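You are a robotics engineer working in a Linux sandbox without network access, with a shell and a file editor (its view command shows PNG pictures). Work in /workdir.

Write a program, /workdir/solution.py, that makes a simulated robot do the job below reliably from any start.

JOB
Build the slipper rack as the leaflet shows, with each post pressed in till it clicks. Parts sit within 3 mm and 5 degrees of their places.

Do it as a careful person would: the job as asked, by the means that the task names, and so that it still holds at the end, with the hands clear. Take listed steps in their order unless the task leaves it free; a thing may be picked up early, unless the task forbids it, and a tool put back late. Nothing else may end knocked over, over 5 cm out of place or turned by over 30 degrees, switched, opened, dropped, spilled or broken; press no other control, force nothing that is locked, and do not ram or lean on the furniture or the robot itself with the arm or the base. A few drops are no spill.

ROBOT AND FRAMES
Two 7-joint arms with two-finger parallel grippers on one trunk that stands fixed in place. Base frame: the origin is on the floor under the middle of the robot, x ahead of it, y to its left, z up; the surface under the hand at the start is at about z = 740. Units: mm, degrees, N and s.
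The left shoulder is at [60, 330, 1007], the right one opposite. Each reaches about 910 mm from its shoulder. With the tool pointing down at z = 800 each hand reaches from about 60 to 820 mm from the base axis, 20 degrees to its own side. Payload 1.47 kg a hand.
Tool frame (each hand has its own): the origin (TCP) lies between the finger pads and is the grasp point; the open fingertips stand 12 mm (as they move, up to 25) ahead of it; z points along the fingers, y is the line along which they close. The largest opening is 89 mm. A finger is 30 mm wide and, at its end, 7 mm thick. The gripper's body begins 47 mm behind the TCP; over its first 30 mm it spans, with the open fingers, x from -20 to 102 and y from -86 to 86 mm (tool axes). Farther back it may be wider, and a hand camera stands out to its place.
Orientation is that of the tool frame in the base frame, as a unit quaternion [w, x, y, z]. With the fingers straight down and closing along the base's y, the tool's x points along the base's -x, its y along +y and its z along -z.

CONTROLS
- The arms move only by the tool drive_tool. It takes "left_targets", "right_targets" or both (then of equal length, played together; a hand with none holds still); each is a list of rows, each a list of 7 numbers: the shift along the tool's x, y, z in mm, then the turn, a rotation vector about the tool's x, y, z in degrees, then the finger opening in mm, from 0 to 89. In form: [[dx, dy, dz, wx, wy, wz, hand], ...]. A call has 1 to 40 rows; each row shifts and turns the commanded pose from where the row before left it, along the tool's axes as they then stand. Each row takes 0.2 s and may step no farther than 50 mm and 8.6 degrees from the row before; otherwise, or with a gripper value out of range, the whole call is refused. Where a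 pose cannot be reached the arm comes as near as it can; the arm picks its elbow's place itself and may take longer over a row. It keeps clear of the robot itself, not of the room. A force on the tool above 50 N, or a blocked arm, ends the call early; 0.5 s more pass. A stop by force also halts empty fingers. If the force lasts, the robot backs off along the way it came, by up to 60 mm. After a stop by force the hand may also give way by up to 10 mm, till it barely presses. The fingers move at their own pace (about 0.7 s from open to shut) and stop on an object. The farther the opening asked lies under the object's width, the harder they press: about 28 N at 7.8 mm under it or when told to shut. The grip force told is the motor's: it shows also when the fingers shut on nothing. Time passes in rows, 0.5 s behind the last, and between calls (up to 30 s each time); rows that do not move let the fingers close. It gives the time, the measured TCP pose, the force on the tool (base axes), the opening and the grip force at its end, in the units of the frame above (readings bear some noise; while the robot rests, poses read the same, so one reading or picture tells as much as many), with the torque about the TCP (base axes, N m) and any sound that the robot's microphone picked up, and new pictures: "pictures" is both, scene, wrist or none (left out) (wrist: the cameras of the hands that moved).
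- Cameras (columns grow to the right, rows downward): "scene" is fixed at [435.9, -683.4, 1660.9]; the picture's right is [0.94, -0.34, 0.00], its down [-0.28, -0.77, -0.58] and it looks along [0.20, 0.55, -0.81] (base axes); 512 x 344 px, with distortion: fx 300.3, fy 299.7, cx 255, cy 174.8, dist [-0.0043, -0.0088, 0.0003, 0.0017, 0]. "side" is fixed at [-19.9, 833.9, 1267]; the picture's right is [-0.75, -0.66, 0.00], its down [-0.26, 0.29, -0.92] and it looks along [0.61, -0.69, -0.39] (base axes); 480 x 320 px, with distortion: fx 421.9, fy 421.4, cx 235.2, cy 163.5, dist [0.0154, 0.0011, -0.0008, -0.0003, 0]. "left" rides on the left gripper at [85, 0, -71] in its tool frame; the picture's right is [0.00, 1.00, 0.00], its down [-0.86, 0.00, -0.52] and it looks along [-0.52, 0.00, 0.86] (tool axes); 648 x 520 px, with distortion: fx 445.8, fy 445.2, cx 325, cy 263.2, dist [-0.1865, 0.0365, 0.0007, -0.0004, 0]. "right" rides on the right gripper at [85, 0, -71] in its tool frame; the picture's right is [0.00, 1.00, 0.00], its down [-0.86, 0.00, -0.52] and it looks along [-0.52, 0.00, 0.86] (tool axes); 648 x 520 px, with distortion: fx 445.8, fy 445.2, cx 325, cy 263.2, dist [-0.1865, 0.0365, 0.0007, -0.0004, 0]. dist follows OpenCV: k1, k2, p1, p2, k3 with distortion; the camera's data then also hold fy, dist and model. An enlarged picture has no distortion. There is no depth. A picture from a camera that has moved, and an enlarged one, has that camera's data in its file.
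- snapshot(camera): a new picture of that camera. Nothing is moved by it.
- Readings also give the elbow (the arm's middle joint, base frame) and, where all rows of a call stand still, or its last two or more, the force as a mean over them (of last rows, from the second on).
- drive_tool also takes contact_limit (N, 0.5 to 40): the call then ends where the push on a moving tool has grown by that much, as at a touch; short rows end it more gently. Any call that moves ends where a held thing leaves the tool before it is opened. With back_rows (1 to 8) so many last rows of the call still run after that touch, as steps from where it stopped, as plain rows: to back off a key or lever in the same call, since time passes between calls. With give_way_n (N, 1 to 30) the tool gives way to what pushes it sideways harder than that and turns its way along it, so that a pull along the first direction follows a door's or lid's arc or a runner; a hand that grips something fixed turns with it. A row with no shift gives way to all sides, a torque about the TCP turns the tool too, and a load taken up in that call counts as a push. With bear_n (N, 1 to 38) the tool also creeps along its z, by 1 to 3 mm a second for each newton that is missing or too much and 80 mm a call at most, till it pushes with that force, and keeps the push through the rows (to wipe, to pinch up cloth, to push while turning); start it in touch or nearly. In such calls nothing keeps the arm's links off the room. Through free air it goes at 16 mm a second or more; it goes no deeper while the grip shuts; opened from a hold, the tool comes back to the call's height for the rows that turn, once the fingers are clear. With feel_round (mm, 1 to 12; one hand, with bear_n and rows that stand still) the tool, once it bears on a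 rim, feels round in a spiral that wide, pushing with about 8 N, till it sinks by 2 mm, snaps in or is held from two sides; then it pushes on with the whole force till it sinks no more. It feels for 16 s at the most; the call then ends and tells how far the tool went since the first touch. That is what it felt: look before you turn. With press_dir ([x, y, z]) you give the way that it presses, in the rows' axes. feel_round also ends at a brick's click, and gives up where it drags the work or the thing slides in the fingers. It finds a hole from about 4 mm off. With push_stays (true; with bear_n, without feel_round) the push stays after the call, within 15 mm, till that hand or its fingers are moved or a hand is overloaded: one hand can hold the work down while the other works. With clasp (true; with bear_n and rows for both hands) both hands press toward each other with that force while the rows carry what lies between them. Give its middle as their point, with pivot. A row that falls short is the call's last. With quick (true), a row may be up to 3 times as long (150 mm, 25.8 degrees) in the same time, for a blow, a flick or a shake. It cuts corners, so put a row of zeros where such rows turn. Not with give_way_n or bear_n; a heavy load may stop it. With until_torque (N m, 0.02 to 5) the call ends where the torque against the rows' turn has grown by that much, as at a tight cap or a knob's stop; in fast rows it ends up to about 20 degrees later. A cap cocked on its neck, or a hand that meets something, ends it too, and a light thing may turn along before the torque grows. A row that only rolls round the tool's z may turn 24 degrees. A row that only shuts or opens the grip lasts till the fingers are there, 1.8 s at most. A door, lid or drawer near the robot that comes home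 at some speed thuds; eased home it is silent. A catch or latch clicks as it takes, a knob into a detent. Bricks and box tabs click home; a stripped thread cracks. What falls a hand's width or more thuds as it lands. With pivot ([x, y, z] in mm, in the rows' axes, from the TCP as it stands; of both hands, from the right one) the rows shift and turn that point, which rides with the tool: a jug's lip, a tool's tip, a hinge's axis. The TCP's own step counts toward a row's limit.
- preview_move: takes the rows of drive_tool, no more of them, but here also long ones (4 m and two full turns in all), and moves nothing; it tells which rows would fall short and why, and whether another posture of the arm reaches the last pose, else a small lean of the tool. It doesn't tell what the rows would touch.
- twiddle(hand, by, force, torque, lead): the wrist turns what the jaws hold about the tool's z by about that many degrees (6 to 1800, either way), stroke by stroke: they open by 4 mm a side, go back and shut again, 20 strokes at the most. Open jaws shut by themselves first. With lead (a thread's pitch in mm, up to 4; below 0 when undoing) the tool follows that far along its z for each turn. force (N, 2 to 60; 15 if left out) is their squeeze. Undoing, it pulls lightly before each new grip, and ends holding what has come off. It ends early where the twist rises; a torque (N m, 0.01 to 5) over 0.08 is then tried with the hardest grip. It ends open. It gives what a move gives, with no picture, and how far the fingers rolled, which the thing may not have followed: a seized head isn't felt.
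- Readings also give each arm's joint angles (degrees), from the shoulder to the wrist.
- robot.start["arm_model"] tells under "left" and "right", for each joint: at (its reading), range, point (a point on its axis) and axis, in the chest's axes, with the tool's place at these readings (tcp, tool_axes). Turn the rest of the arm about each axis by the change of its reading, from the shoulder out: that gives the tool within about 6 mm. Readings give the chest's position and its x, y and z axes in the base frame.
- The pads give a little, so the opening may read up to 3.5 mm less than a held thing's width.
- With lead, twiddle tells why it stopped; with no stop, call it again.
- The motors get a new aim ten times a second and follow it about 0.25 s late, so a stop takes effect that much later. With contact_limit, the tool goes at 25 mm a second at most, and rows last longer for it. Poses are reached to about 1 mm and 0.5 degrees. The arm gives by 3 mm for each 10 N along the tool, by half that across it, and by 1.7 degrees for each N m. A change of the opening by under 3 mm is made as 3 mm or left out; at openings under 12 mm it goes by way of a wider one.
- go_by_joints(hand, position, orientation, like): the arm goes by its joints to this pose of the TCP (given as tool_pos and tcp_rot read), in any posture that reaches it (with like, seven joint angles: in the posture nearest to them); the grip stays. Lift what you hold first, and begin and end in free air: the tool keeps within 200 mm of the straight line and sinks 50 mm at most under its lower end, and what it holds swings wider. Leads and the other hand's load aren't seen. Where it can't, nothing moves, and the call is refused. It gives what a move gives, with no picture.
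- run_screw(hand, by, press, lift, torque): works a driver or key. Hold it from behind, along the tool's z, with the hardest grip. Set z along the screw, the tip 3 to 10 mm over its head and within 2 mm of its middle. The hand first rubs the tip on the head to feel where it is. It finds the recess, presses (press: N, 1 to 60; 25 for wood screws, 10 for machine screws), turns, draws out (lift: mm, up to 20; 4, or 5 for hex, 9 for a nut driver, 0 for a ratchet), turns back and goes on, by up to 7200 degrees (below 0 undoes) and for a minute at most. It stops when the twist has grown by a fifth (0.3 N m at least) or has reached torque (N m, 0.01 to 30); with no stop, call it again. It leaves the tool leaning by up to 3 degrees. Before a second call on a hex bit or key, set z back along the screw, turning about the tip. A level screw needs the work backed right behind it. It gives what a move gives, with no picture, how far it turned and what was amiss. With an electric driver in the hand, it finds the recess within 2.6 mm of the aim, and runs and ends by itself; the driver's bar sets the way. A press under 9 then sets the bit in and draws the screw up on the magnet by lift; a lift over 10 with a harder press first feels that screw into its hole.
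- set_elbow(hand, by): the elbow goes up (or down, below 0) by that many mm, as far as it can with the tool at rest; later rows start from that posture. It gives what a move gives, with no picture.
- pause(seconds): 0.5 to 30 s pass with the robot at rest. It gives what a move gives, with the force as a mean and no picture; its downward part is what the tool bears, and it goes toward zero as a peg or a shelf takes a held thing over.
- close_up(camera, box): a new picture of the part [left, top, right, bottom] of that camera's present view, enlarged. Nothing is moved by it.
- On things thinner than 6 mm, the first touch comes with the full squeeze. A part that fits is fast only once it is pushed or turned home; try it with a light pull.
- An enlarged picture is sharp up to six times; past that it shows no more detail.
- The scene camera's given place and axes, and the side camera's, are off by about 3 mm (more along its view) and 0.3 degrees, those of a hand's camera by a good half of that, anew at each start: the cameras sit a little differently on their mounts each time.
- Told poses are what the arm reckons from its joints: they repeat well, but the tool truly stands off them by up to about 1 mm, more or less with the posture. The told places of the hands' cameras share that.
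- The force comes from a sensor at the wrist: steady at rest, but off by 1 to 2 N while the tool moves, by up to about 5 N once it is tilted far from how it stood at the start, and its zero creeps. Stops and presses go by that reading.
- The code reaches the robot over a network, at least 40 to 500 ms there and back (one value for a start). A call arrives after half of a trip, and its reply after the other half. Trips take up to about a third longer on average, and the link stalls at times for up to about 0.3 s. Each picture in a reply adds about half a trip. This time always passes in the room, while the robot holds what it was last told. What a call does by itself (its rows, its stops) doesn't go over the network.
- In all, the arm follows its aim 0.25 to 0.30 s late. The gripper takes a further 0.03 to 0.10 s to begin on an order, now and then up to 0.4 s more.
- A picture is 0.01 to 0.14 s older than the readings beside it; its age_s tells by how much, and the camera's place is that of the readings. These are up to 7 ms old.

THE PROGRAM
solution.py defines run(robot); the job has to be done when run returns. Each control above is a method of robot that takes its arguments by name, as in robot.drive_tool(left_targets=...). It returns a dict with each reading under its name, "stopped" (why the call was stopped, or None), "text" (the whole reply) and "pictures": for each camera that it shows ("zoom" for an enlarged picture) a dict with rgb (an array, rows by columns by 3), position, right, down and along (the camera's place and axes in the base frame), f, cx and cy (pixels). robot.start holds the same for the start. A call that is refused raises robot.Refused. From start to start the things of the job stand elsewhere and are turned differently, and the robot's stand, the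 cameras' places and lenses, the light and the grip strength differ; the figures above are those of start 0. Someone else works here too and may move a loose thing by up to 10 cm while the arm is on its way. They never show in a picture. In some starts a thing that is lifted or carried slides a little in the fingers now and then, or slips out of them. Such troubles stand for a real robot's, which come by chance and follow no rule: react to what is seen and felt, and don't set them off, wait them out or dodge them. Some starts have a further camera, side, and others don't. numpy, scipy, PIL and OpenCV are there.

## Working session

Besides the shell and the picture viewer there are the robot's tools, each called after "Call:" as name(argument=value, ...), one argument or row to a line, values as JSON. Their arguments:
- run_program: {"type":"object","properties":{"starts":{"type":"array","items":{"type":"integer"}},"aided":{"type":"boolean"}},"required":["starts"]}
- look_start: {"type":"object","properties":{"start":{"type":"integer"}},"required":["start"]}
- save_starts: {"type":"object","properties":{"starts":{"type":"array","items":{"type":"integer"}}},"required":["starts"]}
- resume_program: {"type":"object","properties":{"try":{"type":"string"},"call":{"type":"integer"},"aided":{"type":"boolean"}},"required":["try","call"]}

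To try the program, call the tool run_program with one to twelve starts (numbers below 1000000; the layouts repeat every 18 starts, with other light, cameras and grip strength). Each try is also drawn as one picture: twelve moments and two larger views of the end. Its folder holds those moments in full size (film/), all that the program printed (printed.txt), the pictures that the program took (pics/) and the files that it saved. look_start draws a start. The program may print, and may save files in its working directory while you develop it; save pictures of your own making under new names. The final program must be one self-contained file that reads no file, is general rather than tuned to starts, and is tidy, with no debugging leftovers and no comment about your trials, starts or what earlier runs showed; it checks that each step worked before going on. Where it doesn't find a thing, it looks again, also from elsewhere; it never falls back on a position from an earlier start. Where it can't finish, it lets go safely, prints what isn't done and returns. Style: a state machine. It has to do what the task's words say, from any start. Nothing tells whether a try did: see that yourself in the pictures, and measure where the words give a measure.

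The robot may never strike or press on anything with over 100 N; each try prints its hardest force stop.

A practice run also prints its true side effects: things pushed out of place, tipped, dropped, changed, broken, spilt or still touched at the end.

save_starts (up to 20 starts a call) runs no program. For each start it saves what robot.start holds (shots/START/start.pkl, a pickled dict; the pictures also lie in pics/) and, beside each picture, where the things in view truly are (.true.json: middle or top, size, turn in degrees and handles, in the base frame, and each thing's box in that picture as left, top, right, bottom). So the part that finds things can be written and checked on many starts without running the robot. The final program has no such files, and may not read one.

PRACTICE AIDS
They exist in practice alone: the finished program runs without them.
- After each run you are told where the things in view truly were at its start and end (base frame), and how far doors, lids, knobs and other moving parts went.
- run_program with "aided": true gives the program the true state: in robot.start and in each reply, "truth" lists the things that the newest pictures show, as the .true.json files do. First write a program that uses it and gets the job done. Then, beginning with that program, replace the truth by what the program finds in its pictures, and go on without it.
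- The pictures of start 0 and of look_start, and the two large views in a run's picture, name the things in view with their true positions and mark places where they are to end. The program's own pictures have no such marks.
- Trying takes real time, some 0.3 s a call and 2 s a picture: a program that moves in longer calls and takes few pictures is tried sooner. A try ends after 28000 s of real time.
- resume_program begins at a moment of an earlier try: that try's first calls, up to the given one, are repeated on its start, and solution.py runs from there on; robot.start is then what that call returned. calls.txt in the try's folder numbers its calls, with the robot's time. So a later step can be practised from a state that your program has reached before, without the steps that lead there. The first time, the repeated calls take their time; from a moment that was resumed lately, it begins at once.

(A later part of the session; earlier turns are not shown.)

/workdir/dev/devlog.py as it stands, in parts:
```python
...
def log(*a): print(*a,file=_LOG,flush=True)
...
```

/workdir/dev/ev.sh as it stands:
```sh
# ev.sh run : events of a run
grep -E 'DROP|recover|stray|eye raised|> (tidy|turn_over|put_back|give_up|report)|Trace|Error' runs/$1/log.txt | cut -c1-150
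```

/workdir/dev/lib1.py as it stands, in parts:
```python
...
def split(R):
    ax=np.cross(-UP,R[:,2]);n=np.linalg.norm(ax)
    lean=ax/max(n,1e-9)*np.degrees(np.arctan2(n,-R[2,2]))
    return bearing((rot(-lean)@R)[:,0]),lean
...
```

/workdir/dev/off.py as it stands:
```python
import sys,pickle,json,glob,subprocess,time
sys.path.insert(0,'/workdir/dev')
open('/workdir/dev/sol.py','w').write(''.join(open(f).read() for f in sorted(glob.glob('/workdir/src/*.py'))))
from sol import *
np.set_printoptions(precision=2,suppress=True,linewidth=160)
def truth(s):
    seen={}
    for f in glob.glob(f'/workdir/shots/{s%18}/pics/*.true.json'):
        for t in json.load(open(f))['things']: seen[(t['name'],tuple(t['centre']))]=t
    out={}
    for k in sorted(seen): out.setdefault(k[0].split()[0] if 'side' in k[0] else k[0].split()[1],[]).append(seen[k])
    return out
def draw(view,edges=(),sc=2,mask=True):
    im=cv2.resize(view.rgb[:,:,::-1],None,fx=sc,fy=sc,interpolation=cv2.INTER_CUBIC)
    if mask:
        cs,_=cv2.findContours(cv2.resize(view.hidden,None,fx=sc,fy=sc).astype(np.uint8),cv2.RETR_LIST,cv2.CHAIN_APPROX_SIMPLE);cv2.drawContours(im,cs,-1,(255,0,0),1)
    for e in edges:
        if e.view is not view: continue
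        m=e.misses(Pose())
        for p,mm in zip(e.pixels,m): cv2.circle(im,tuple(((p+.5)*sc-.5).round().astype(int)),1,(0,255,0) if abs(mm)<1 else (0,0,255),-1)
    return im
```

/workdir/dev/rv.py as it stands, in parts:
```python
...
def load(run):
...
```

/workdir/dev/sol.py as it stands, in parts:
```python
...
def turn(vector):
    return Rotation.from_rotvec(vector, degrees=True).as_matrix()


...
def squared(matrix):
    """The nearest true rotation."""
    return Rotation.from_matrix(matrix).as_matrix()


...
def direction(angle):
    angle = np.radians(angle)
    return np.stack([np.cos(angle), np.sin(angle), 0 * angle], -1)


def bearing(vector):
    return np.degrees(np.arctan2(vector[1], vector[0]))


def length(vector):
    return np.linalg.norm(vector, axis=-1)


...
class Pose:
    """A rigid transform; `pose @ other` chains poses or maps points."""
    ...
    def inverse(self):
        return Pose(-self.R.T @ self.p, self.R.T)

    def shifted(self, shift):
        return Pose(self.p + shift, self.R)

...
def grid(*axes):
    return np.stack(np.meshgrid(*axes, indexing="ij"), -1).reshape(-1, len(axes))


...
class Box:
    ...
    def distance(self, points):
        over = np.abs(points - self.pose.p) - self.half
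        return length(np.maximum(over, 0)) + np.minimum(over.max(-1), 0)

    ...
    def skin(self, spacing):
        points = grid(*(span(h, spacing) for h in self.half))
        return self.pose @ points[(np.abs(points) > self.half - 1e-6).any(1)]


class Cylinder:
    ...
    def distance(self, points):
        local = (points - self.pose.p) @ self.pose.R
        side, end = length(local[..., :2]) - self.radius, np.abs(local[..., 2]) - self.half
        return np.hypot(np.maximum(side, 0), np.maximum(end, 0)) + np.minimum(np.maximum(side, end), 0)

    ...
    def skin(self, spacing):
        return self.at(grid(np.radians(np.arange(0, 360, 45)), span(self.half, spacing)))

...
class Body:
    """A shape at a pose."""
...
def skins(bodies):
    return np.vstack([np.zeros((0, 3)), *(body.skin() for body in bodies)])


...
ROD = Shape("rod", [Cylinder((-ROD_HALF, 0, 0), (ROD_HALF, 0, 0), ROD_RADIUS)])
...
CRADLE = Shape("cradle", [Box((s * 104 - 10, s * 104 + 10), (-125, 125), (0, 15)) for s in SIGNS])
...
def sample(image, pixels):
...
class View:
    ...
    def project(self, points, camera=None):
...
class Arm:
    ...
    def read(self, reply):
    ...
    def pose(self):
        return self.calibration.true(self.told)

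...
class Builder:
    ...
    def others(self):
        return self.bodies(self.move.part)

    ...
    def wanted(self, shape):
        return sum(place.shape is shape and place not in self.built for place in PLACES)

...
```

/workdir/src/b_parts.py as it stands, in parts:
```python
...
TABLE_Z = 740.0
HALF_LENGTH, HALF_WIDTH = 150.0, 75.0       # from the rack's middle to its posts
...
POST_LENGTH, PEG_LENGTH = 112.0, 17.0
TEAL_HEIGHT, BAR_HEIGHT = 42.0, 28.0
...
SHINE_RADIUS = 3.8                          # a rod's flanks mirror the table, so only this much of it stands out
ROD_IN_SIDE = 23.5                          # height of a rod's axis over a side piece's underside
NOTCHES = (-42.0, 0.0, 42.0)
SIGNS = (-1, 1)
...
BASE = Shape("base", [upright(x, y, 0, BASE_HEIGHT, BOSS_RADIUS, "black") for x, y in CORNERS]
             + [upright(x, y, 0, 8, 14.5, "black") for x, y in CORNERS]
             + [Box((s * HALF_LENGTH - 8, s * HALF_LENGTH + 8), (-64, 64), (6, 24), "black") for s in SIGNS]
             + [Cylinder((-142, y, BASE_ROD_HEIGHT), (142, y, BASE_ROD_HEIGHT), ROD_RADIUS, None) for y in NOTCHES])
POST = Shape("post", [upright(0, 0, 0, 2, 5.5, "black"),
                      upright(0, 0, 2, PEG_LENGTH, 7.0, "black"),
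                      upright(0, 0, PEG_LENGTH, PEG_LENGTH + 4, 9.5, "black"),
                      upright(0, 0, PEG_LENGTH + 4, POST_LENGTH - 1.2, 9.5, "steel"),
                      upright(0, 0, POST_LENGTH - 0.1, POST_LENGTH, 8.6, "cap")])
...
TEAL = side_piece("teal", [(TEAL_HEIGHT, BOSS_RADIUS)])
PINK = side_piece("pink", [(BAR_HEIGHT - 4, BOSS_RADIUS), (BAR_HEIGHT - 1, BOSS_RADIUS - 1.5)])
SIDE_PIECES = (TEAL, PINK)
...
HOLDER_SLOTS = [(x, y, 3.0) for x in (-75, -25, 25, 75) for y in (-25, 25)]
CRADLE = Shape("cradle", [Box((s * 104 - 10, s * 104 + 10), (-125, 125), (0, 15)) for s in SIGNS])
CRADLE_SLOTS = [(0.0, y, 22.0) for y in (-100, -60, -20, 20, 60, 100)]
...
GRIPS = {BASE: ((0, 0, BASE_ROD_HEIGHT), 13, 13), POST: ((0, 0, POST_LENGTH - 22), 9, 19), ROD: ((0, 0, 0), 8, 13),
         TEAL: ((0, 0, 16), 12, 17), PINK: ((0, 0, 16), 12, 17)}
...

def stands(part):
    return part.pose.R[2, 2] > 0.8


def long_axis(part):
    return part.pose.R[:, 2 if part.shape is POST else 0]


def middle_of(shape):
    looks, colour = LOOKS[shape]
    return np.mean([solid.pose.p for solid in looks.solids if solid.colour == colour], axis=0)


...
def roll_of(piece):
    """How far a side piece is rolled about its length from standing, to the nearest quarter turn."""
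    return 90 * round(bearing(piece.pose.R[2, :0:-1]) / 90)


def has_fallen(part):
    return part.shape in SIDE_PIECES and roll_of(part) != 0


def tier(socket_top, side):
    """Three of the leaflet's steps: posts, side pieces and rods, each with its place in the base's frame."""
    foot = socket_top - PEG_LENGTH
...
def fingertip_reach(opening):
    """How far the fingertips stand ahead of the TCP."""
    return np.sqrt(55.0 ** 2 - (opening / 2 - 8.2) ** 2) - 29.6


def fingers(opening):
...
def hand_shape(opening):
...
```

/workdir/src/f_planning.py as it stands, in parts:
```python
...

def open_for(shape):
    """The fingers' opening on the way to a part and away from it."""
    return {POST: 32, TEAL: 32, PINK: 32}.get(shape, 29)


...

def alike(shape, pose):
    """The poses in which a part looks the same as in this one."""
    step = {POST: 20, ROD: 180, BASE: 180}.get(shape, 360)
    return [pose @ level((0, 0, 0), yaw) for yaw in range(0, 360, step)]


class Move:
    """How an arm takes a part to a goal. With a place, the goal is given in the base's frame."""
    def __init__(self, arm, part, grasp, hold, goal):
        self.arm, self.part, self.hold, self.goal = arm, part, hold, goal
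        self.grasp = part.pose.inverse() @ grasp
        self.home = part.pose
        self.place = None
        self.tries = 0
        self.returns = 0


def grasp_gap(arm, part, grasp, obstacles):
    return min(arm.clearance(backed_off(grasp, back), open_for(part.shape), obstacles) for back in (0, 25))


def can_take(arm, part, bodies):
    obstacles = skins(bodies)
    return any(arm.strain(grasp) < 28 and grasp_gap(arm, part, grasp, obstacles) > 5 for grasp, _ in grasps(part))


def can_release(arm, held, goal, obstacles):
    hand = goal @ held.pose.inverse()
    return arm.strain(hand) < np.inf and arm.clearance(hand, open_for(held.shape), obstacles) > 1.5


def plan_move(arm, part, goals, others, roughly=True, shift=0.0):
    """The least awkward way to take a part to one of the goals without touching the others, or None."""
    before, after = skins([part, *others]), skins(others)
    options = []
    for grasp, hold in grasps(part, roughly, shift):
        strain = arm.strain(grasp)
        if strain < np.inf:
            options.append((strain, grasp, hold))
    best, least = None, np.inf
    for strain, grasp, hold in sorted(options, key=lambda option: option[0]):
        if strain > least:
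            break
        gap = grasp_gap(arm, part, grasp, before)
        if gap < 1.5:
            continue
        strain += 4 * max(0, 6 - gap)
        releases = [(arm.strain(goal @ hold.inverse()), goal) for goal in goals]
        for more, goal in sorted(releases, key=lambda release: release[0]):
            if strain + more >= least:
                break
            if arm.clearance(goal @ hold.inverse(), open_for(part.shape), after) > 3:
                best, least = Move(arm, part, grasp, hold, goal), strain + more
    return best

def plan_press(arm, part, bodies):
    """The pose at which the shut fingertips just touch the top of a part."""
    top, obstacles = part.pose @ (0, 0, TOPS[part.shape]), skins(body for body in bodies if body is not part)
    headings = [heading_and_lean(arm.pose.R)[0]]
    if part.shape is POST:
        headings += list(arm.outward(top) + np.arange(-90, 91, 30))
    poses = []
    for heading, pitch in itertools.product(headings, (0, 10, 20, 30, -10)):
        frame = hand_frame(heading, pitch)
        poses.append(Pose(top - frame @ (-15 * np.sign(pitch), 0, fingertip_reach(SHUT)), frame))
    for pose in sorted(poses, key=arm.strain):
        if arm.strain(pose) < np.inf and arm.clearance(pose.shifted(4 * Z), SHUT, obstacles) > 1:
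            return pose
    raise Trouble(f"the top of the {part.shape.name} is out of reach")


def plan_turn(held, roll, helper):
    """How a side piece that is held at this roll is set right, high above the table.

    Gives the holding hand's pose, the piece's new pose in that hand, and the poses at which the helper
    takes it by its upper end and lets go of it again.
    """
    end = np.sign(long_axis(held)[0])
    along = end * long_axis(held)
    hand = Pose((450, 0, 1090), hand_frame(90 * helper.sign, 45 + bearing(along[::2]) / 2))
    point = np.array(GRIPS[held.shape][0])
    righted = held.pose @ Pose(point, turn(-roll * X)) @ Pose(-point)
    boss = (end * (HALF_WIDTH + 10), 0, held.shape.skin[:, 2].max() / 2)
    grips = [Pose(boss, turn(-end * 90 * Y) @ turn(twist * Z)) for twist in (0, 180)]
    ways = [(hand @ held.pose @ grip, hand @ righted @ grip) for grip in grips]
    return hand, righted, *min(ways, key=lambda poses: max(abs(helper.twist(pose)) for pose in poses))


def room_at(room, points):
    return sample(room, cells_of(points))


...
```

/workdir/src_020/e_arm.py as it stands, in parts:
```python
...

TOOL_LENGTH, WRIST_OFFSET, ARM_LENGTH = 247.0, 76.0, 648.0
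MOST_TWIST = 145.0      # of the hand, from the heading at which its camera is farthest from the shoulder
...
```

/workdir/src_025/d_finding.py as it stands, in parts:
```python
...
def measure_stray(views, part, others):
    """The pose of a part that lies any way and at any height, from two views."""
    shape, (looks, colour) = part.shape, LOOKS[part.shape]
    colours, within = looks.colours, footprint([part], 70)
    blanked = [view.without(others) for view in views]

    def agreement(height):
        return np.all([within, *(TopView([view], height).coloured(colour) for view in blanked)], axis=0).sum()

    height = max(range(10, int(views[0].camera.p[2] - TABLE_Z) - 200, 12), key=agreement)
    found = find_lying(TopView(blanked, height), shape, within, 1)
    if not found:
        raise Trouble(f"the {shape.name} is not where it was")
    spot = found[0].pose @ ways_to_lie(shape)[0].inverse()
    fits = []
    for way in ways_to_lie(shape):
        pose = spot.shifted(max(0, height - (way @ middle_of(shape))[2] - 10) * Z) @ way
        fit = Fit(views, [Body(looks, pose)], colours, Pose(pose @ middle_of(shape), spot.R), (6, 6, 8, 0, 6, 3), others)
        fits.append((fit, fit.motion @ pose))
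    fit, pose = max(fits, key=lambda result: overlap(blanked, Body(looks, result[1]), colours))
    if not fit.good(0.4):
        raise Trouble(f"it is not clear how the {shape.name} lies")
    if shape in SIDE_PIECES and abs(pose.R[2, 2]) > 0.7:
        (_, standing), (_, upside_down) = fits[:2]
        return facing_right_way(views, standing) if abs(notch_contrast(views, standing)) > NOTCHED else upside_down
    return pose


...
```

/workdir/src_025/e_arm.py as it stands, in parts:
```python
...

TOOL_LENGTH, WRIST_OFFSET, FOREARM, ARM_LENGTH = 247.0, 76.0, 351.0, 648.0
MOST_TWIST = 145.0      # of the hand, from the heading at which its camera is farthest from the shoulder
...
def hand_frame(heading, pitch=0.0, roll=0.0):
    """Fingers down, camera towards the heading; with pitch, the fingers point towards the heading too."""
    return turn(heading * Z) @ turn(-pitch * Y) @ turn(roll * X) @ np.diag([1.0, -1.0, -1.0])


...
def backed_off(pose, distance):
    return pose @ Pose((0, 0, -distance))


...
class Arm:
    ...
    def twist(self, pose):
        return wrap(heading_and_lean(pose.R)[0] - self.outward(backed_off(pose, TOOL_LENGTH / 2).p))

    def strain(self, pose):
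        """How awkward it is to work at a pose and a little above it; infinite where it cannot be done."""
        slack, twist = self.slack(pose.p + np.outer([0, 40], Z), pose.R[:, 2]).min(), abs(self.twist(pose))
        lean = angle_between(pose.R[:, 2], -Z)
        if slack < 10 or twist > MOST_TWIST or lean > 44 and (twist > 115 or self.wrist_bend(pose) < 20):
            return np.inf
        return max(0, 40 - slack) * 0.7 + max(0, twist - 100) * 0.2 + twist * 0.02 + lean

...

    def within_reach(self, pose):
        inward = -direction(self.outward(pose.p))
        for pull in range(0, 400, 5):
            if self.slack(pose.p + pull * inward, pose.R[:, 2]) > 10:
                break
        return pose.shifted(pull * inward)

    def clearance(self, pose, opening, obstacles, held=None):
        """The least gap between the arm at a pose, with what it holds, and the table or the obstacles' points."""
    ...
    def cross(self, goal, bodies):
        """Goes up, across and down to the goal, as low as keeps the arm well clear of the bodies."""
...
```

View /workdir/v/a.png

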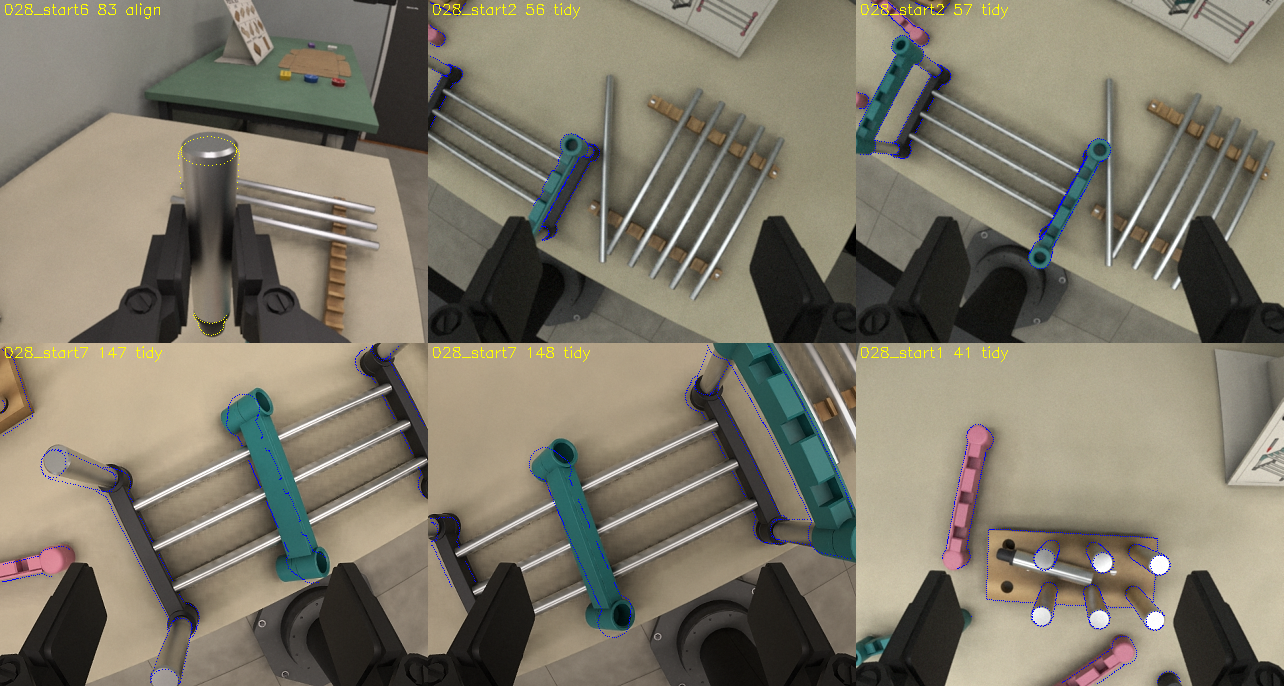

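```bash
cd /workdir; cat > dev/slips.py <<'E'
import glob,re,sys
for d in sorted(glob.glob('runs/*_start*')):
    try: L=open(d+'/log.txt').read().split('\n')
    except: continue
    if d[5:8]<(sys.argv[1] if len(sys.argv)>1 else '013'): continue
    n=0;ev=[];forced=False;tg=0
    for i,l in enumerate(L):
        if l.startswith('> grasp'): n+=1;forced=False
        m=re.match(r'> (\w+) t ([\d.]+)',l)
        if 'DROP' in l: forced=True
        if l.startswith('> recover') and 'slipped' in l:
            ev.append('%s%s#%d@%s'%('F:' if forced else '',l.split()[7],n,m[2]))
    if n: print(d[5:],n,*ev,end=' | ')
E
python dev/slips.py; echo; cat runs/028_start7/calls.txt | sed -n 94,101p | cut -c1-250;  grep -B7 'recover t 248.9' runs/028_start7/log.txt | cut -c1-330
```

```text
013_start17 7 | 013_start7 19 | 016_start18 3 | 016_start19 20 | 016_start20 19 | 016_start21 20 | 016_start22 19 | 016_start23 20 | 016_start24 14 | 016_start26 12 | 016_start27 4 | 019_start28 19 | 019_start29 17 | 019_start30 18 | 019_start31 20 | 019_start32 18 | 019_start33 18 pink#16@947.4 | 019_start34 17 pink#17@1015.3 | 019_start35 16 | 019_start36 25 pink#22@1211.0 | 019_start42 18 | 019_start44 5 | 019_start45 23 | 020_start46 20 | 020_start47 20 base#1@65.8 | 020_start48 21 | 020_start50 19 | 020_start51 20 | 020_start52 19 | 020_start53 19 | 020_start54 25 base#4@176.1 pink#19@1040.6 pink#21@1156.2 rod#25@1379.1 | 020_start55 20 | 020_start61 20 | 020_start62 20 | 021_start46 1 | 022_start46 15 | 023_start46 1 | 024_start46 4 | 025_start46 2 | 027_start46 2 | 028_start1 21 F:post#4@311.6 | 028_start12 16 post#7@1174.5 F:teal#9@1329.4 | 028_start2 13 teal#7@433.0 F:rod#9@570.4 | 028_start4 23 F:teal#6@389.6 F:teal#7@462.0 F:pink#8@535.5 | 028_start6 19 F:rod#11@676.6 F:post#14@838.8 post#19@1194.0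 | 028_start7 10 post#3@248.9 teal#7@457.9 F:pink#8@530.5 F:teal#9@606.8 | 
94 237.9 s drive_tool
95 239.8 s drive_tool
96 243.0 s drive_tool
97 244.1 s drive_tool
98 245.9 s drive_tool
99 248.9 s drive_tool
100 250.6 s drive_tool
101 253.9 s drive_tool
> grasp t 237.9 call 94
    #95 l n4 [719.3 419.8 891.4] h45.1 l0.3 F [ 0.2 -0.7 -0.5] w 32.0 J 3 45 -18 66 13 71 31 
    #96 l n13 [721.1 421.3 843.1] h45.0 l0.3 F [0.1 0.1 0.2] w 32.0 J 3 47 -17 70 14 64 30 
    #97 l n1 [721.2 421.5 843.2] h45.0 l0.3 F [0.2 0.  0.4] w 18.8 J 3 47 -17 70 14 64 30 
    #98 l n6 [720.9 421.8 883.8] h45.0 l0.3 F [0.2 0.  0. ] w 18.8 J 3 45 -18 67 13 69 31 
> align t 245.9 call 98
    #99 l n28 [630.3 275.8 994.3] h16.0 l0.5 F [ 0.3 -0.1  0.4] w 0.0 J 15 19 -12 88 4 72 19 ['heard: thud, thud', 'stopped in row 10 (left hand): the held thing left the tool; the commanded pose is now the measured one']
> recover t 248.9 call 99 the post slipped out of the fingers
```

```bash
cd /workdir
sed -n '/> grasp t 626/,/recover t 639/p;/> tidy t 674/,/recover t 710/p;/> tidy t 814/,$p' runs/028_start2/log.txt | cut -c1-250
```

```text
> grasp t 626.1 call 272
    #273 r n16 [ 483.1 -120.1  819.6] h32.2 l29.2 F [-0.2  0.4  0.4] w 28.4 J -19 12 40 138 46 24 -54 
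    #274 r n13 [488.8 -99.9 783. ] h32.2 l29.6 F [-0.5 -0.2  1.5] w 28.4 J -15 21 40 136 46 16 -55 ['stopped in row 13 (right hand): the force ']
    #275 r n5 [ 483.1 -123.4  826.5] h32.2 l29.6 F [-0.2  0.4  0.4] w 28.4 J -20 10 40 138 48 25 -55 
> recover t 639.6 call 275 the fingers met something on the way to the rod
> tidy t 674.8 call 290
    #291 l n14 [ 480.   541.3 1060.8] h24.8 l0.2 F [ 0.6 -0.2  1. ] w 88.8 J -10 -2 -16 103 0 78 -2 
    #292 l n2 [ 480.5  539.5 1059.5] h24.8 l0.2 F [ 0.5 -0.1  0.7] w 88.8 J -10 -2 -16 104 0 78 -1 
    #293 r n18 [ 531.8 -133.1 1128.7] h29.7 l31.2 F [0.  0.4 0.5] w 88.8 J -29 -23 42 118 30 51 -28 
    #294 r n2 [ 533.6 -133.2 1128.8] h29.1 l31.2 F [0.  0.1 0.4] w 88.8 J -30 -23 42 118 29 51 -27 
    #295 r n2 [ 533.6 -133.2 1128.8] h29.1 l31.2 F [0.  0.2 0.5] w 88.8 J -30 -23 42 118 29 51 -27 
    #296 r n7 [ 479.4  -25.8 1128. ] h29.2 l30.8 F [0.2 0.2 0.5] w 88.8 J -28 -28 53 116 29 52 -13 
    #297 r n2 [ 479.4  -25.8 1127.9] h29.2 l30.7 F [0.1 0.3 0.5] w 88.8 J -28 -28 53 116 29 52 -13 
   fit v[63, 64] rod steel [ 7.1  0.5 12.1  0.   5.4  1.2 -0.9] share 0.89 n 191 [544.1 -60.4 764.1] h28.2 l5.4
   stray rod mid [544.1 -60.4 764.1] axis [ 8.8  4.7 -0.9] roll 0 notch 0.20
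> grasp t 693.3 call 297
    #298 r n17 [ 491.4 -113.6  820.6] h30.0 l24.1 F [0.  0.4 0.6] w 28.8 J -23 18 44 131 21 32 -29 
    #299 r n2 [ 493.7 -114.1  821.7] h30.0 l24.1 F [0.1 0.2 0.4] w 28.8 J -23 18 43 130 21 33 -29 
    #300 r n13 [492.1 -93.6 775.2] h30.1 l24.1 F [0.  0.4 0.4] w 28.8 J -17 26 40 130 17 24 -27 
    #301 r n1 [492.1 -93.5 776.1] h30.5 l24.2 F [1.2 2.6 1.7] w 26.4 J -17 26 40 130 17 24 -27 
    #302 r n1 [492.3 -93.6 775.3] h30.5 l24.2 F [-0.1 -0.2  1.2] w 29.2 J -17 26 40 130 17 24 -27 
    #303 r n5 [ 493.7 -114.1  821. ] h30.5 l24.2 F [0.1 0.  0.5] w 29.2 J -24 18 44 131 22 32 -30 
> recover t 710.3 call 303 the fingers missed the rod
> tidy t 814.6 call 344
    #345 l n11 [ 480.7  540.8 1059.8] h24.8 l0.2 F [ 0.2 -0.4  0.5] w 88.8 J 14 -2 -40 104 -2 78 -1 
    #346 r n18 [ 537.3 -133.5 1127.5] h28.9 l30.8 F [0.  0.6 0.7] w 88.4 J -33 -23 45 117 30 52 -28 
    #347 r n2 [ 537.4 -133.4 1127.6] h28.9 l30.8 F [0.1 0.7 0.7] w 88.4 J -33 -23 45 117 30 52 -28 
    #348 r n7 [ 482.2  -26.7 1127.6] h28.9 l30.8 F [0.3 0.6 0.5] w 88.4 J -31 -29 55 116 31 52 -15 
    #349 r n2 [ 482.1  -26.7 1127.5] h28.9 l30.8 F [0.3 0.7 0.5] w 88.4 J -31 -29 55 116 31 52 -15 
   fit v[77, 78] rod steel [ 6.7  0.6 11.8  0.   5.1  1.3 -1. ] share 0.90 n 194 [543.7 -60.4 763.8] h28.3 l5.1
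   stray rod mid [543.7 -60.4 763.8] axis [ 8.8  4.7 -0.9] roll 0 notch 0.17
> grasp t 830.6 call 349
    #350 r n16 [ 484.8 -119.6  820.2] h32.6 l29.3 F [0.3 0.8 0.7] w 29.2 J -21 12 42 138 46 23 -54 
    #351 r n13 [490.8 -95.8 777.4] h32.2 l29.4 F [0.3 1.2 1.7] w 29.6 J -16 23 41 136 44 14 -53 
    #352 r n1 [492.  -89.9 781.2] h32.4 l30.1 F [2.3 9.4 6.5] w 12.8 J -16 23 41 135 44 14 -54 
    #353 r n6 [490.  -95.7 817.6] h32.0 l29.6 F [0.4 0.7 0. ] w 12.8 J -17 15 41 136 44 21 -50 
> set_down t 845.4 call 353
> recover t 845.4 call 353 the right hand has no free way
> withdraw t 845.4 call 353
    #354 r n5 [489.8 -94.9 876.6] h32.0 l29.6 F [0.3 0.6 0.2] w 12.8 J -18 5 41 135 43 32 -45 
> put_back t 847.5 call 354
> set_down t 847.5 call 354
    #355 r n10 [485.9 -91.7 832.8] h28.3 l20.1 F [0.4 0.8 0.2] w 12.8 J -20 11 46 140 -29 13 23 
    #356 r n12 [486.2 -90.9 790.7] h28.4 l20.2 F [0.  0.  1.5] w 12.8 J -7 18 30 138 -47 8 37 ['stopped in row 12 (right hand): the force ']
> recover t 853.5 call 356 something is under the rod
> withdraw t 853.5 call 356
    #357 r n5 [487.3 -91.3 850.3] h28.3 l20.2 F [0.1 0.6 0.1] w 12.8 J -24 8 51 140 -20 15 16 
> put_back t 855.1 call 357
> set_down t 855.1 call 357
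    #358 r n9 [486.  -90.9 833. ] h28.3 l19.7 F [0.4 0.6 0.2] w 12.8 J -22 12 48 140 -30 14 24 
    #359 r n12 [486.6 -91.4 790.7] h28.2 l20.0 F [0.3 0.4 1. ] w 12.8 J -9 18 32 138 -46 9 37 ['stopped in row 12 (right hand): the force ']
> recover t 861.0 call 359 something is under the rod
> give_up t 861.0 call 359
    #360 r n11 [486.3 -91.4 790.7] h28.3 l19.9 F [0.3 0.4 1.1] w 12.8 J -9 18 32 138 -46 9 37 ['stopped in row 2 (right hand): the force o']
    #361 r n1 [486.1 -91.1 790.5] h28.3 l19.9 F [0.1 0.7 0.6] w 28.4 J -9 18 32 138 -46 9 37 
    #362 r n4 [486.2 -91.  835.1] h28.3 l19.9 F [0.1 0.5 0.6] w 28.8 J -22 11 49 140 -28 14 22 
> finish t 864.6 call 362
    #363 r n25 [ 479.4 -539.8 1059.1] h-25.1 l0.2 F [0.  0.6 0.5] w 28.8 J -49 -2 22 104 1 78 -2 
> report t 870.4 call 363
```

```bash
cd /workdir; cat > dev/t10.py <<'E'
from rv import *
V=load('028_start4');ix=[i for i,v in enumerate(V) if v.state=='locate' and v.part.shape is ROD]
ims=[]
for v in (V[ix[-1]],load('028_start6')[83]):
    c=[b for b in v.bodies if b.shape is CRADLE][0]
    im=cv2.resize(v.rgb[...,::-1],None,fx=2,fy=2,interpolation=cv2.INTER_CUBIC)
    for z,col in ((0,(255,0,0)),(15,(0,255,0)),(22,(0,0,255))):
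        for x in (-114,-94,94,114):
            for p in v.project(c.pose@grid([x],np.arange(-125,126,5),[z])): cv2.circle(im,tuple(((p+.5)*2).astype(int)),1,col,-1)
    ims.append(im)
cv2.imwrite('v/a.png',np.hstack([ims[0][100:700,:800],ims[1][440:1040,800:1200]]))
E
python dev/t10.py
```

```text
(no output)
```

View /workdir/v/a.png

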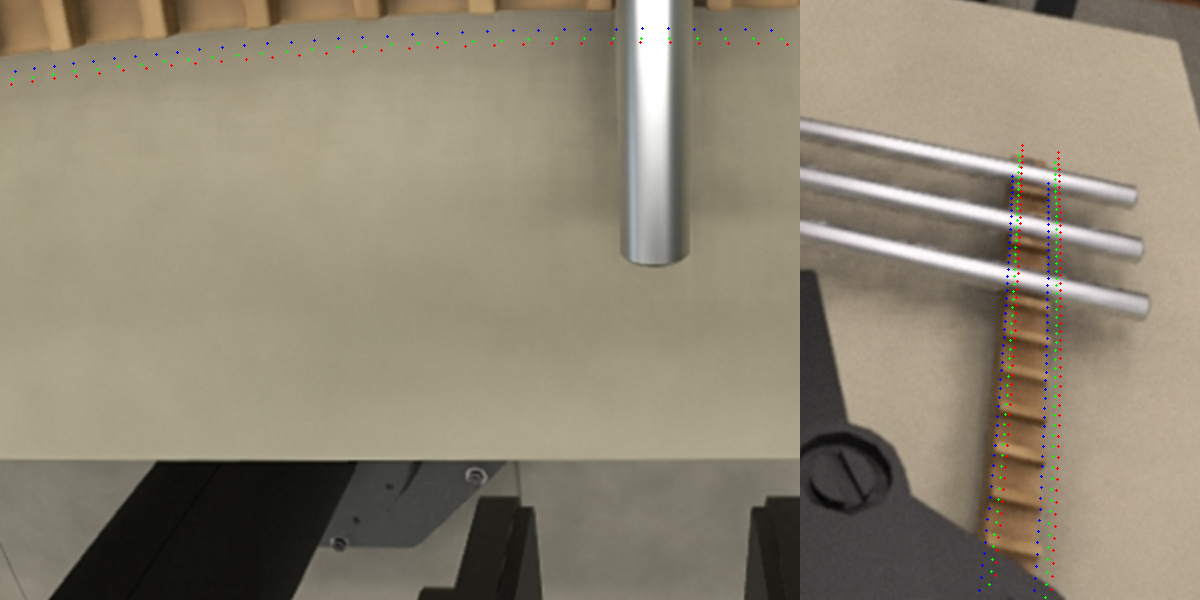

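```bash
cd /workdir; cat > dev/t10.py <<'E'
from rv import *
V=load('028_start6');ims=[]
ix=[i for i,v in enumerate(V) if v.state=='tidy' and v.side=='right'][-2:]
for v in [V[i] for i in ix]+[V[83]]:
    c=[b for b in v.bodies if b.shape is CRADLE][0];row=[]
    print(c.pose.inverse()@v.camera.p)
    for x0 in (-100,100):
      for z in (15,22):
        xs,ys=np.arange(x0-20,x0+20,.25),np.arange(-135,135,.25)
        im=sample(v.rgb,v.project(c.pose@grid(xs,ys,[z]))).reshape(len(xs),len(ys),3)[...,::-1].copy()
        im[::40,::8]=(0,255,255);im[::8,60::80]=(255,255,0)
        if x0>0: row.append(im)
    ims+=row
cv2.imwrite('v/a.png',np.vstack(ims))
E
python dev/t10.py
```

```text
[ -0.3  -37.49 375.36]
[  0.08  80.54 373.67]
[-28.03 287.96 316.71]
```

View /workdir/v/a.png

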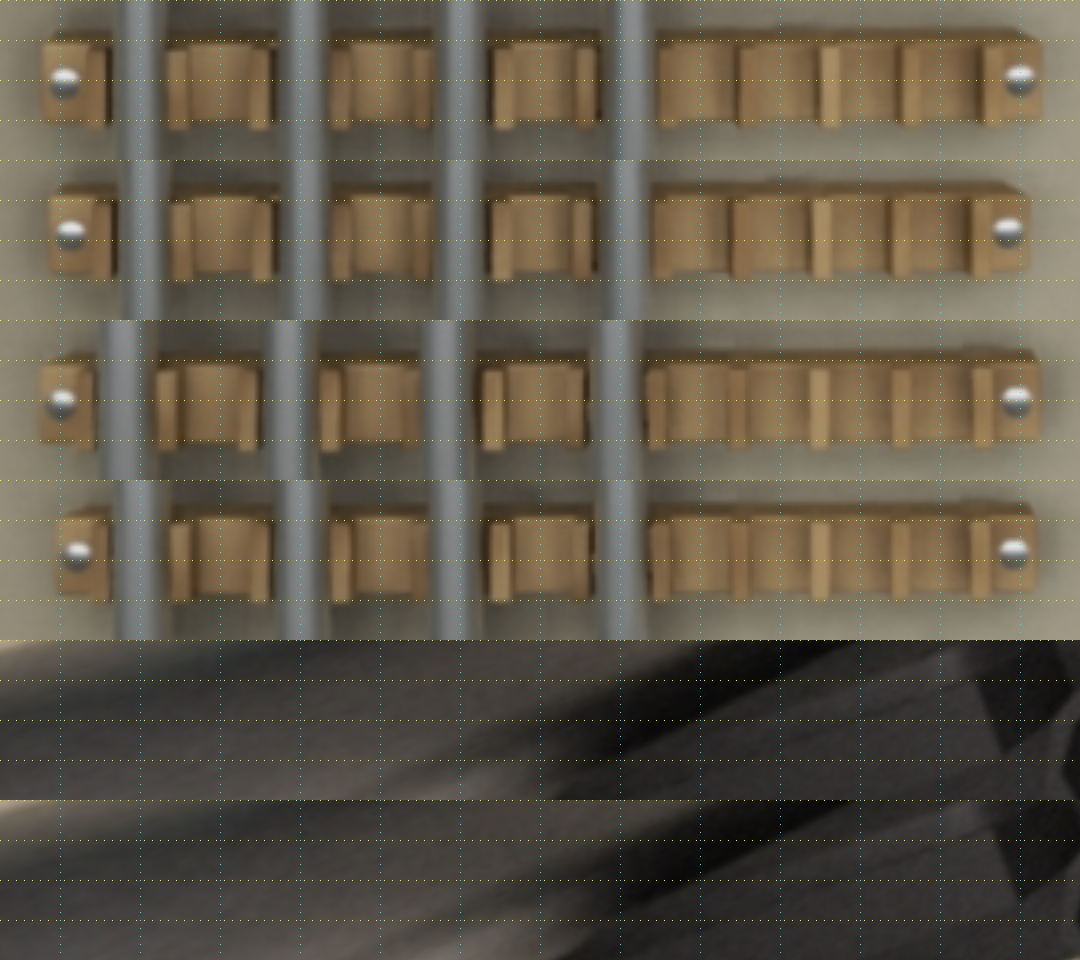

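```bash
cd /workdir; python - <<'E'
def sub(f,a,b,n=1):
    s=open(f).read();assert s.count(a)>=1,(f,a);open(f,'w').write(s.replace(a,b) if n==0 else s.replace(a,b,n))
def cut(f,a,b,new):
    s=open(f).read();i=s.index(a);j=s.index(b,i);open(f,'w').write(s[:i]+new+s[j:])
f='src/b_parts.py'
sub(f,"Box((s * 104 - 10, s * 104 + 10), (-125, 125), (0, 15))","Box((s * 100 - 11, s * 100 + 11), (-126, 126), (0, 23))")
sub(f,'''def has_fallen(part):
    return part.shape in SIDE_PIECES and roll_of(part) != 0
''','''def has_fallen(part):
    """Whether a part has to be set upright before it can be built in."""
    if part.shape is POST:
        return part.pose.R[2, 2] < 0.8
    return part.shape in SIDE_PIECES and roll_of(part) != 0
''')
sub(f,'''def stands(part):
    return part.pose.R[2, 2] > 0.8


''','')
sub(f,'''ROD_IN_SIDE = 23.5 ''','''SHINE_LIFT = 3.5                            # how far over the axis of a lying rod or post its shine seems to be
ROD_IN_SIDE = 23.5 ''')
sub('src/d_finding.py',"else upside_down\n    return pose\n","else upside_down\n    return pose.shifted(-SHINE_LIFT * Z) if colour == \"steel\" else pose\n")

f='src/e_arm.py'
cut(f,"        if slack < 10 or twist > MOST_TWIST or lean","    def within_reach",'''        if slack < 10 or twist > MOST_TWIST or lean > 46:
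            return np.inf
        return max(0, 40 - slack) * 0.7 + max(0, twist - 100) * 0.2 + twist * 0.02 + lean

''')
sub(f,"TOOL_LENGTH, WRIST_OFFSET, FOREARM, ARM_LENGTH = 247.0, 76.0, 351.0, 648.0","TOOL_LENGTH, WRIST_OFFSET, ARM_LENGTH = 247.0, 76.0, 648.0")

f='src/f_planning.py'
cut(f,"def open_for(shape):","def alike(",'''MEETING = np.array([450.0, 0.0, 1100.0])      # where the hands meet to set a fallen part upright
MEETING_OPENING = 48
SHIFTS = {POST: (0, -20, 20), ROD: (0, -40, 40, -75, 75, -110, 110, -140, 140),
          TEAL: (0, -21, 21, -42, 42), PINK: (0, -21, 21, -42, 42)}


def open_for(part):
    """The fingers' opening on the way to a part and away from it."""
    return 29 if part.shape in (ROD, BASE) else 32


def width_of(held):
    """The width of a held part between the fingers."""
    on_its_side = held.shape in SIDE_PIECES and abs(held.pose.R[1, 2]) > 0.7
    return BAR_HEIGHT - 4 if on_its_side else GRIPS[held.shape][2]


def clear_of_table(pose, opening):
    """The pose, backed off along the fingers as far as their tips need."""
    tips = pose @ grid([-15, 15], [-opening / 2 - 7, opening / 2 + 7], [fingertip_reach(opening)])
    return backed_off(pose, max(0, TABLE_Z + 2.5 - tips[:, 2].min()) / -pose.R[2, 2])


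def grasps(part, roughly=True, shift=0.0, back=0.0):
    """The hand's poses for taking a part, each with the pose that the part then has in the hand, and a cost.

    The fingers turn a long part about its length until it lies roughly flat between them, so they may come at
    a roll where that is good enough. They may be shifted along the part, and held back from their usual depth.
    """
    point, depth, _ = GRIPS[part.shape]
    headings, pitches = bearing(long_axis(part)) + np.array([0, 180]), (0, 10, -10, 20, 30)
    rolls = (0, 12, -12, 22, -22, 32, -32) if roughly and part.shape is not BASE else (0,)
    if part.shape is POST and has_fallen(part):
        point = middle_of(POST)
    elif part.shape is POST:
        headings, pitches, rolls = range(0, 360, 15), (0, 10, 20, 30), (0,)
    for heading, pitch, roll in itertools.product(headings, pitches, rolls):
        aim = part.pose @ point + shift * long_axis(part) * np.sign(long_axis(part) @ direction(heading))
        rolled = clear_of_table(backed_off(Pose(aim, hand_frame(heading, pitch, roll)), depth + back), open_for(part))
        square = backed_off(Pose(aim, hand_frame(heading, pitch)), length(rolled.p - aim))
        yield rolled, square.inverse() @ part.pose, 0.12 * abs(shift) + 1.2 * back


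def odd_grasps(part, failed):
    """The grasps for a part that may lie among others. Those near the spots of failed grasps cost more."""
    for shift, back in itertools.product(SHIFTS[part.shape], (0, 5, 10)):
        for grasp, hold, cost in grasps(part, True, shift, back):
            yield grasp, hold, cost + 25 * sum(length(grasp.p - spot) < 16 for spot in failed)


''')
cut(f,"def grasp_gap(","def plan_press(",'''def grasp_gap(arm, part, grasp, obstacles):
    return min(arm.clearance(backed_off(grasp, back), open_for(part), obstacles) for back in (0, 25))


def can_take(arm, part, bodies):
    obstacles = skins(bodies)
    return any(arm.strain(grasp) < 28 and grasp_gap(arm, part, grasp, obstacles) > 5 for grasp, *_ in grasps(part))


def can_release(arm, held, goal, obstacles):
    hand = goal @ held.pose.inverse()
    return arm.strain(hand) < np.inf and arm.clearance(hand, open_for(held), obstacles) > 1.5


def plan_move(arm, part, options, goals, others, suits=lambda held: True):
    """The least awkward way to take a part to one of the goals without touching the others, or None."""
    before, after = skins([part, *others]), skins(others)
    options = [(arm.strain(grasp) + cost, grasp, hold) for grasp, hold, cost in options]
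    best, least = None, np.inf
    for strain, grasp, hold in sorted(options, key=lambda option: option[0]):
        if strain >= least:
            break
        gap = grasp_gap(arm, part, grasp, before)
        if gap < 1.5 or not suits(Body(part.shape, hold)):
            continue
        strain += 4 * max(0, 6 - gap)
        releases = [(arm.strain(goal @ hold.inverse()), goal) for goal in goals]
        for more, goal in sorted(releases, key=lambda release: release[0]):
            if strain + more >= least:
                break
            if arm.clearance(goal @ hold.inverse(), open_for(part), after) > 3:
                best, least = Move(arm, part, grasp, hold, goal), strain + more
    return best


''')
cut(f,"def plan_turn(","def room_at(",'''def end_grips(held):
    """The poses, in the holding hand's frame, at which the other hand can take a part by one end.

    That is a post's peg, or a side piece's boss on the side of the holding hand's camera.
    """
    if held.shape is POST:
        point, inward, across = (0, 0, PEG_LENGTH - 2), long_axis(held), Y
    else:
        end = np.sign(long_axis(held)[0])
        point = (end * (HALF_WIDTH + 10), 0, held.shape.skin[:, 2].max() / 2)
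        inward, across = -end * long_axis(held), held.pose.R[:, 1]
    return [Pose(held.pose @ point, squared(np.c_[np.cross(s * across, inward), s * across, inward])) for s in SIGNS]


def can_hand_over(held):
    hand = hand_shape(MEETING_OPENING)
    return all(grip.R[0, 2] < 0 and hand.distance(grip @ hand.skin).min() > 10 for grip in end_grips(held))


def plan_meeting(right, held, wanted):
    """How a fallen part gets from its pose in the left hand to the wanted one, by way of the right hand.

    Gives the poses of the left and the right hand for passing it over, and those for passing it back.
    """
    grips = end_grips(held)
    first = Pose(MEETING, hand_frame(-90, 45 + bearing(-grips[0].R[::2, 2]) / 2))
    if held.shape is POST:
        second = Pose(MEETING, turn(-bearing(-wanted.R[::-2, 2]) / 2 * Z) @ hand_frame(0, 0, -90))
        post = second @ wanted
        taking = min((first @ grip for grip in grips), key=lambda pose: abs(right.twist(pose)))
        return (first, taking), (second, Pose(post @ (0, 0, PEG_LENGTH - 2), hand_frame(bearing(post.R[:, 2]), 90)))
    ways = [(first @ grip, first @ wanted @ held.pose.inverse() @ grip) for grip in grips]
    taking, giving = min(ways, key=lambda poses: max(abs(right.twist(pose)) for pose in poses))
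    return (first, taking), (first, giving)


''')
sub(f,'''        self.place = None
        self.tries = 0''','''        self.place = None
        self.onward = None      # for a fallen part: the move that follows once it has been set upright
        self.tries = 0''')
E
grep -n "open_for\|plan_move\|free_slots\|stands(" src/*.py
```

```text
src/f_planning.py:11:def open_for(part):
src/f_planning.py:43:        rolled = clear_of_table(backed_off(Pose(aim, hand_frame(heading, pitch, roll)), depth + back), open_for(part))
src/f_planning.py:75:    return min(arm.clearance(backed_off(grasp, back), open_for(part), obstacles) for back in (0, 25))
src/f_planning.py:85:    return arm.strain(hand) < np.inf and arm.clearance(hand, open_for(held), obstacles) > 1.5
src/f_planning.py:88:def plan_move(arm, part, options, goals, others, suits=lambda held: True):
src/f_planning.py:104:            if arm.clearance(goal @ hold.inverse(), open_for(part), after) > 3:
src/g_builder.py:61:    def free_slots(self):
src/g_builder.py:174:                self.move = plan_move(arm, self.base, alike(BASE, self.site), self.bodies(self.base))
src/g_builder.py:187:            return [alike(ROD, slot) for slot in self.free_slots()]
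src/g_builder.py:200:        moves = (plan_move(self.arm_for(part.shape), part, goals, self.bodies(part), shift=shift)
src/g_builder.py:207:                move = plan_move(self.arm_for(part.shape), part, alike(part.shape, self.base.pose @ place.pose),
src/g_builder.py:258:        view = arm.look_from(eye.shifted(max(0, top + 130 - eye.p[2]) * Z), self.bodies(), open_for(move.part.shape))
src/g_builder.py:279:        view = arm.look_from(eye, self.bodies(), open_for(part.shape))
src/g_builder.py:312:        arm.travel(backed_off(grasp, 50), self.bodies(), open_for(part.shape))
src/g_builder.py:319:            arm.set_grip(open_for(part.shape))
src/g_builder.py:349:        opening, arm.held = open_for(arm.held.shape), None
src/g_builder.py:533:            poses = [pose for slot in self.free_slots() for pose in alike(ROD, slot)]
```

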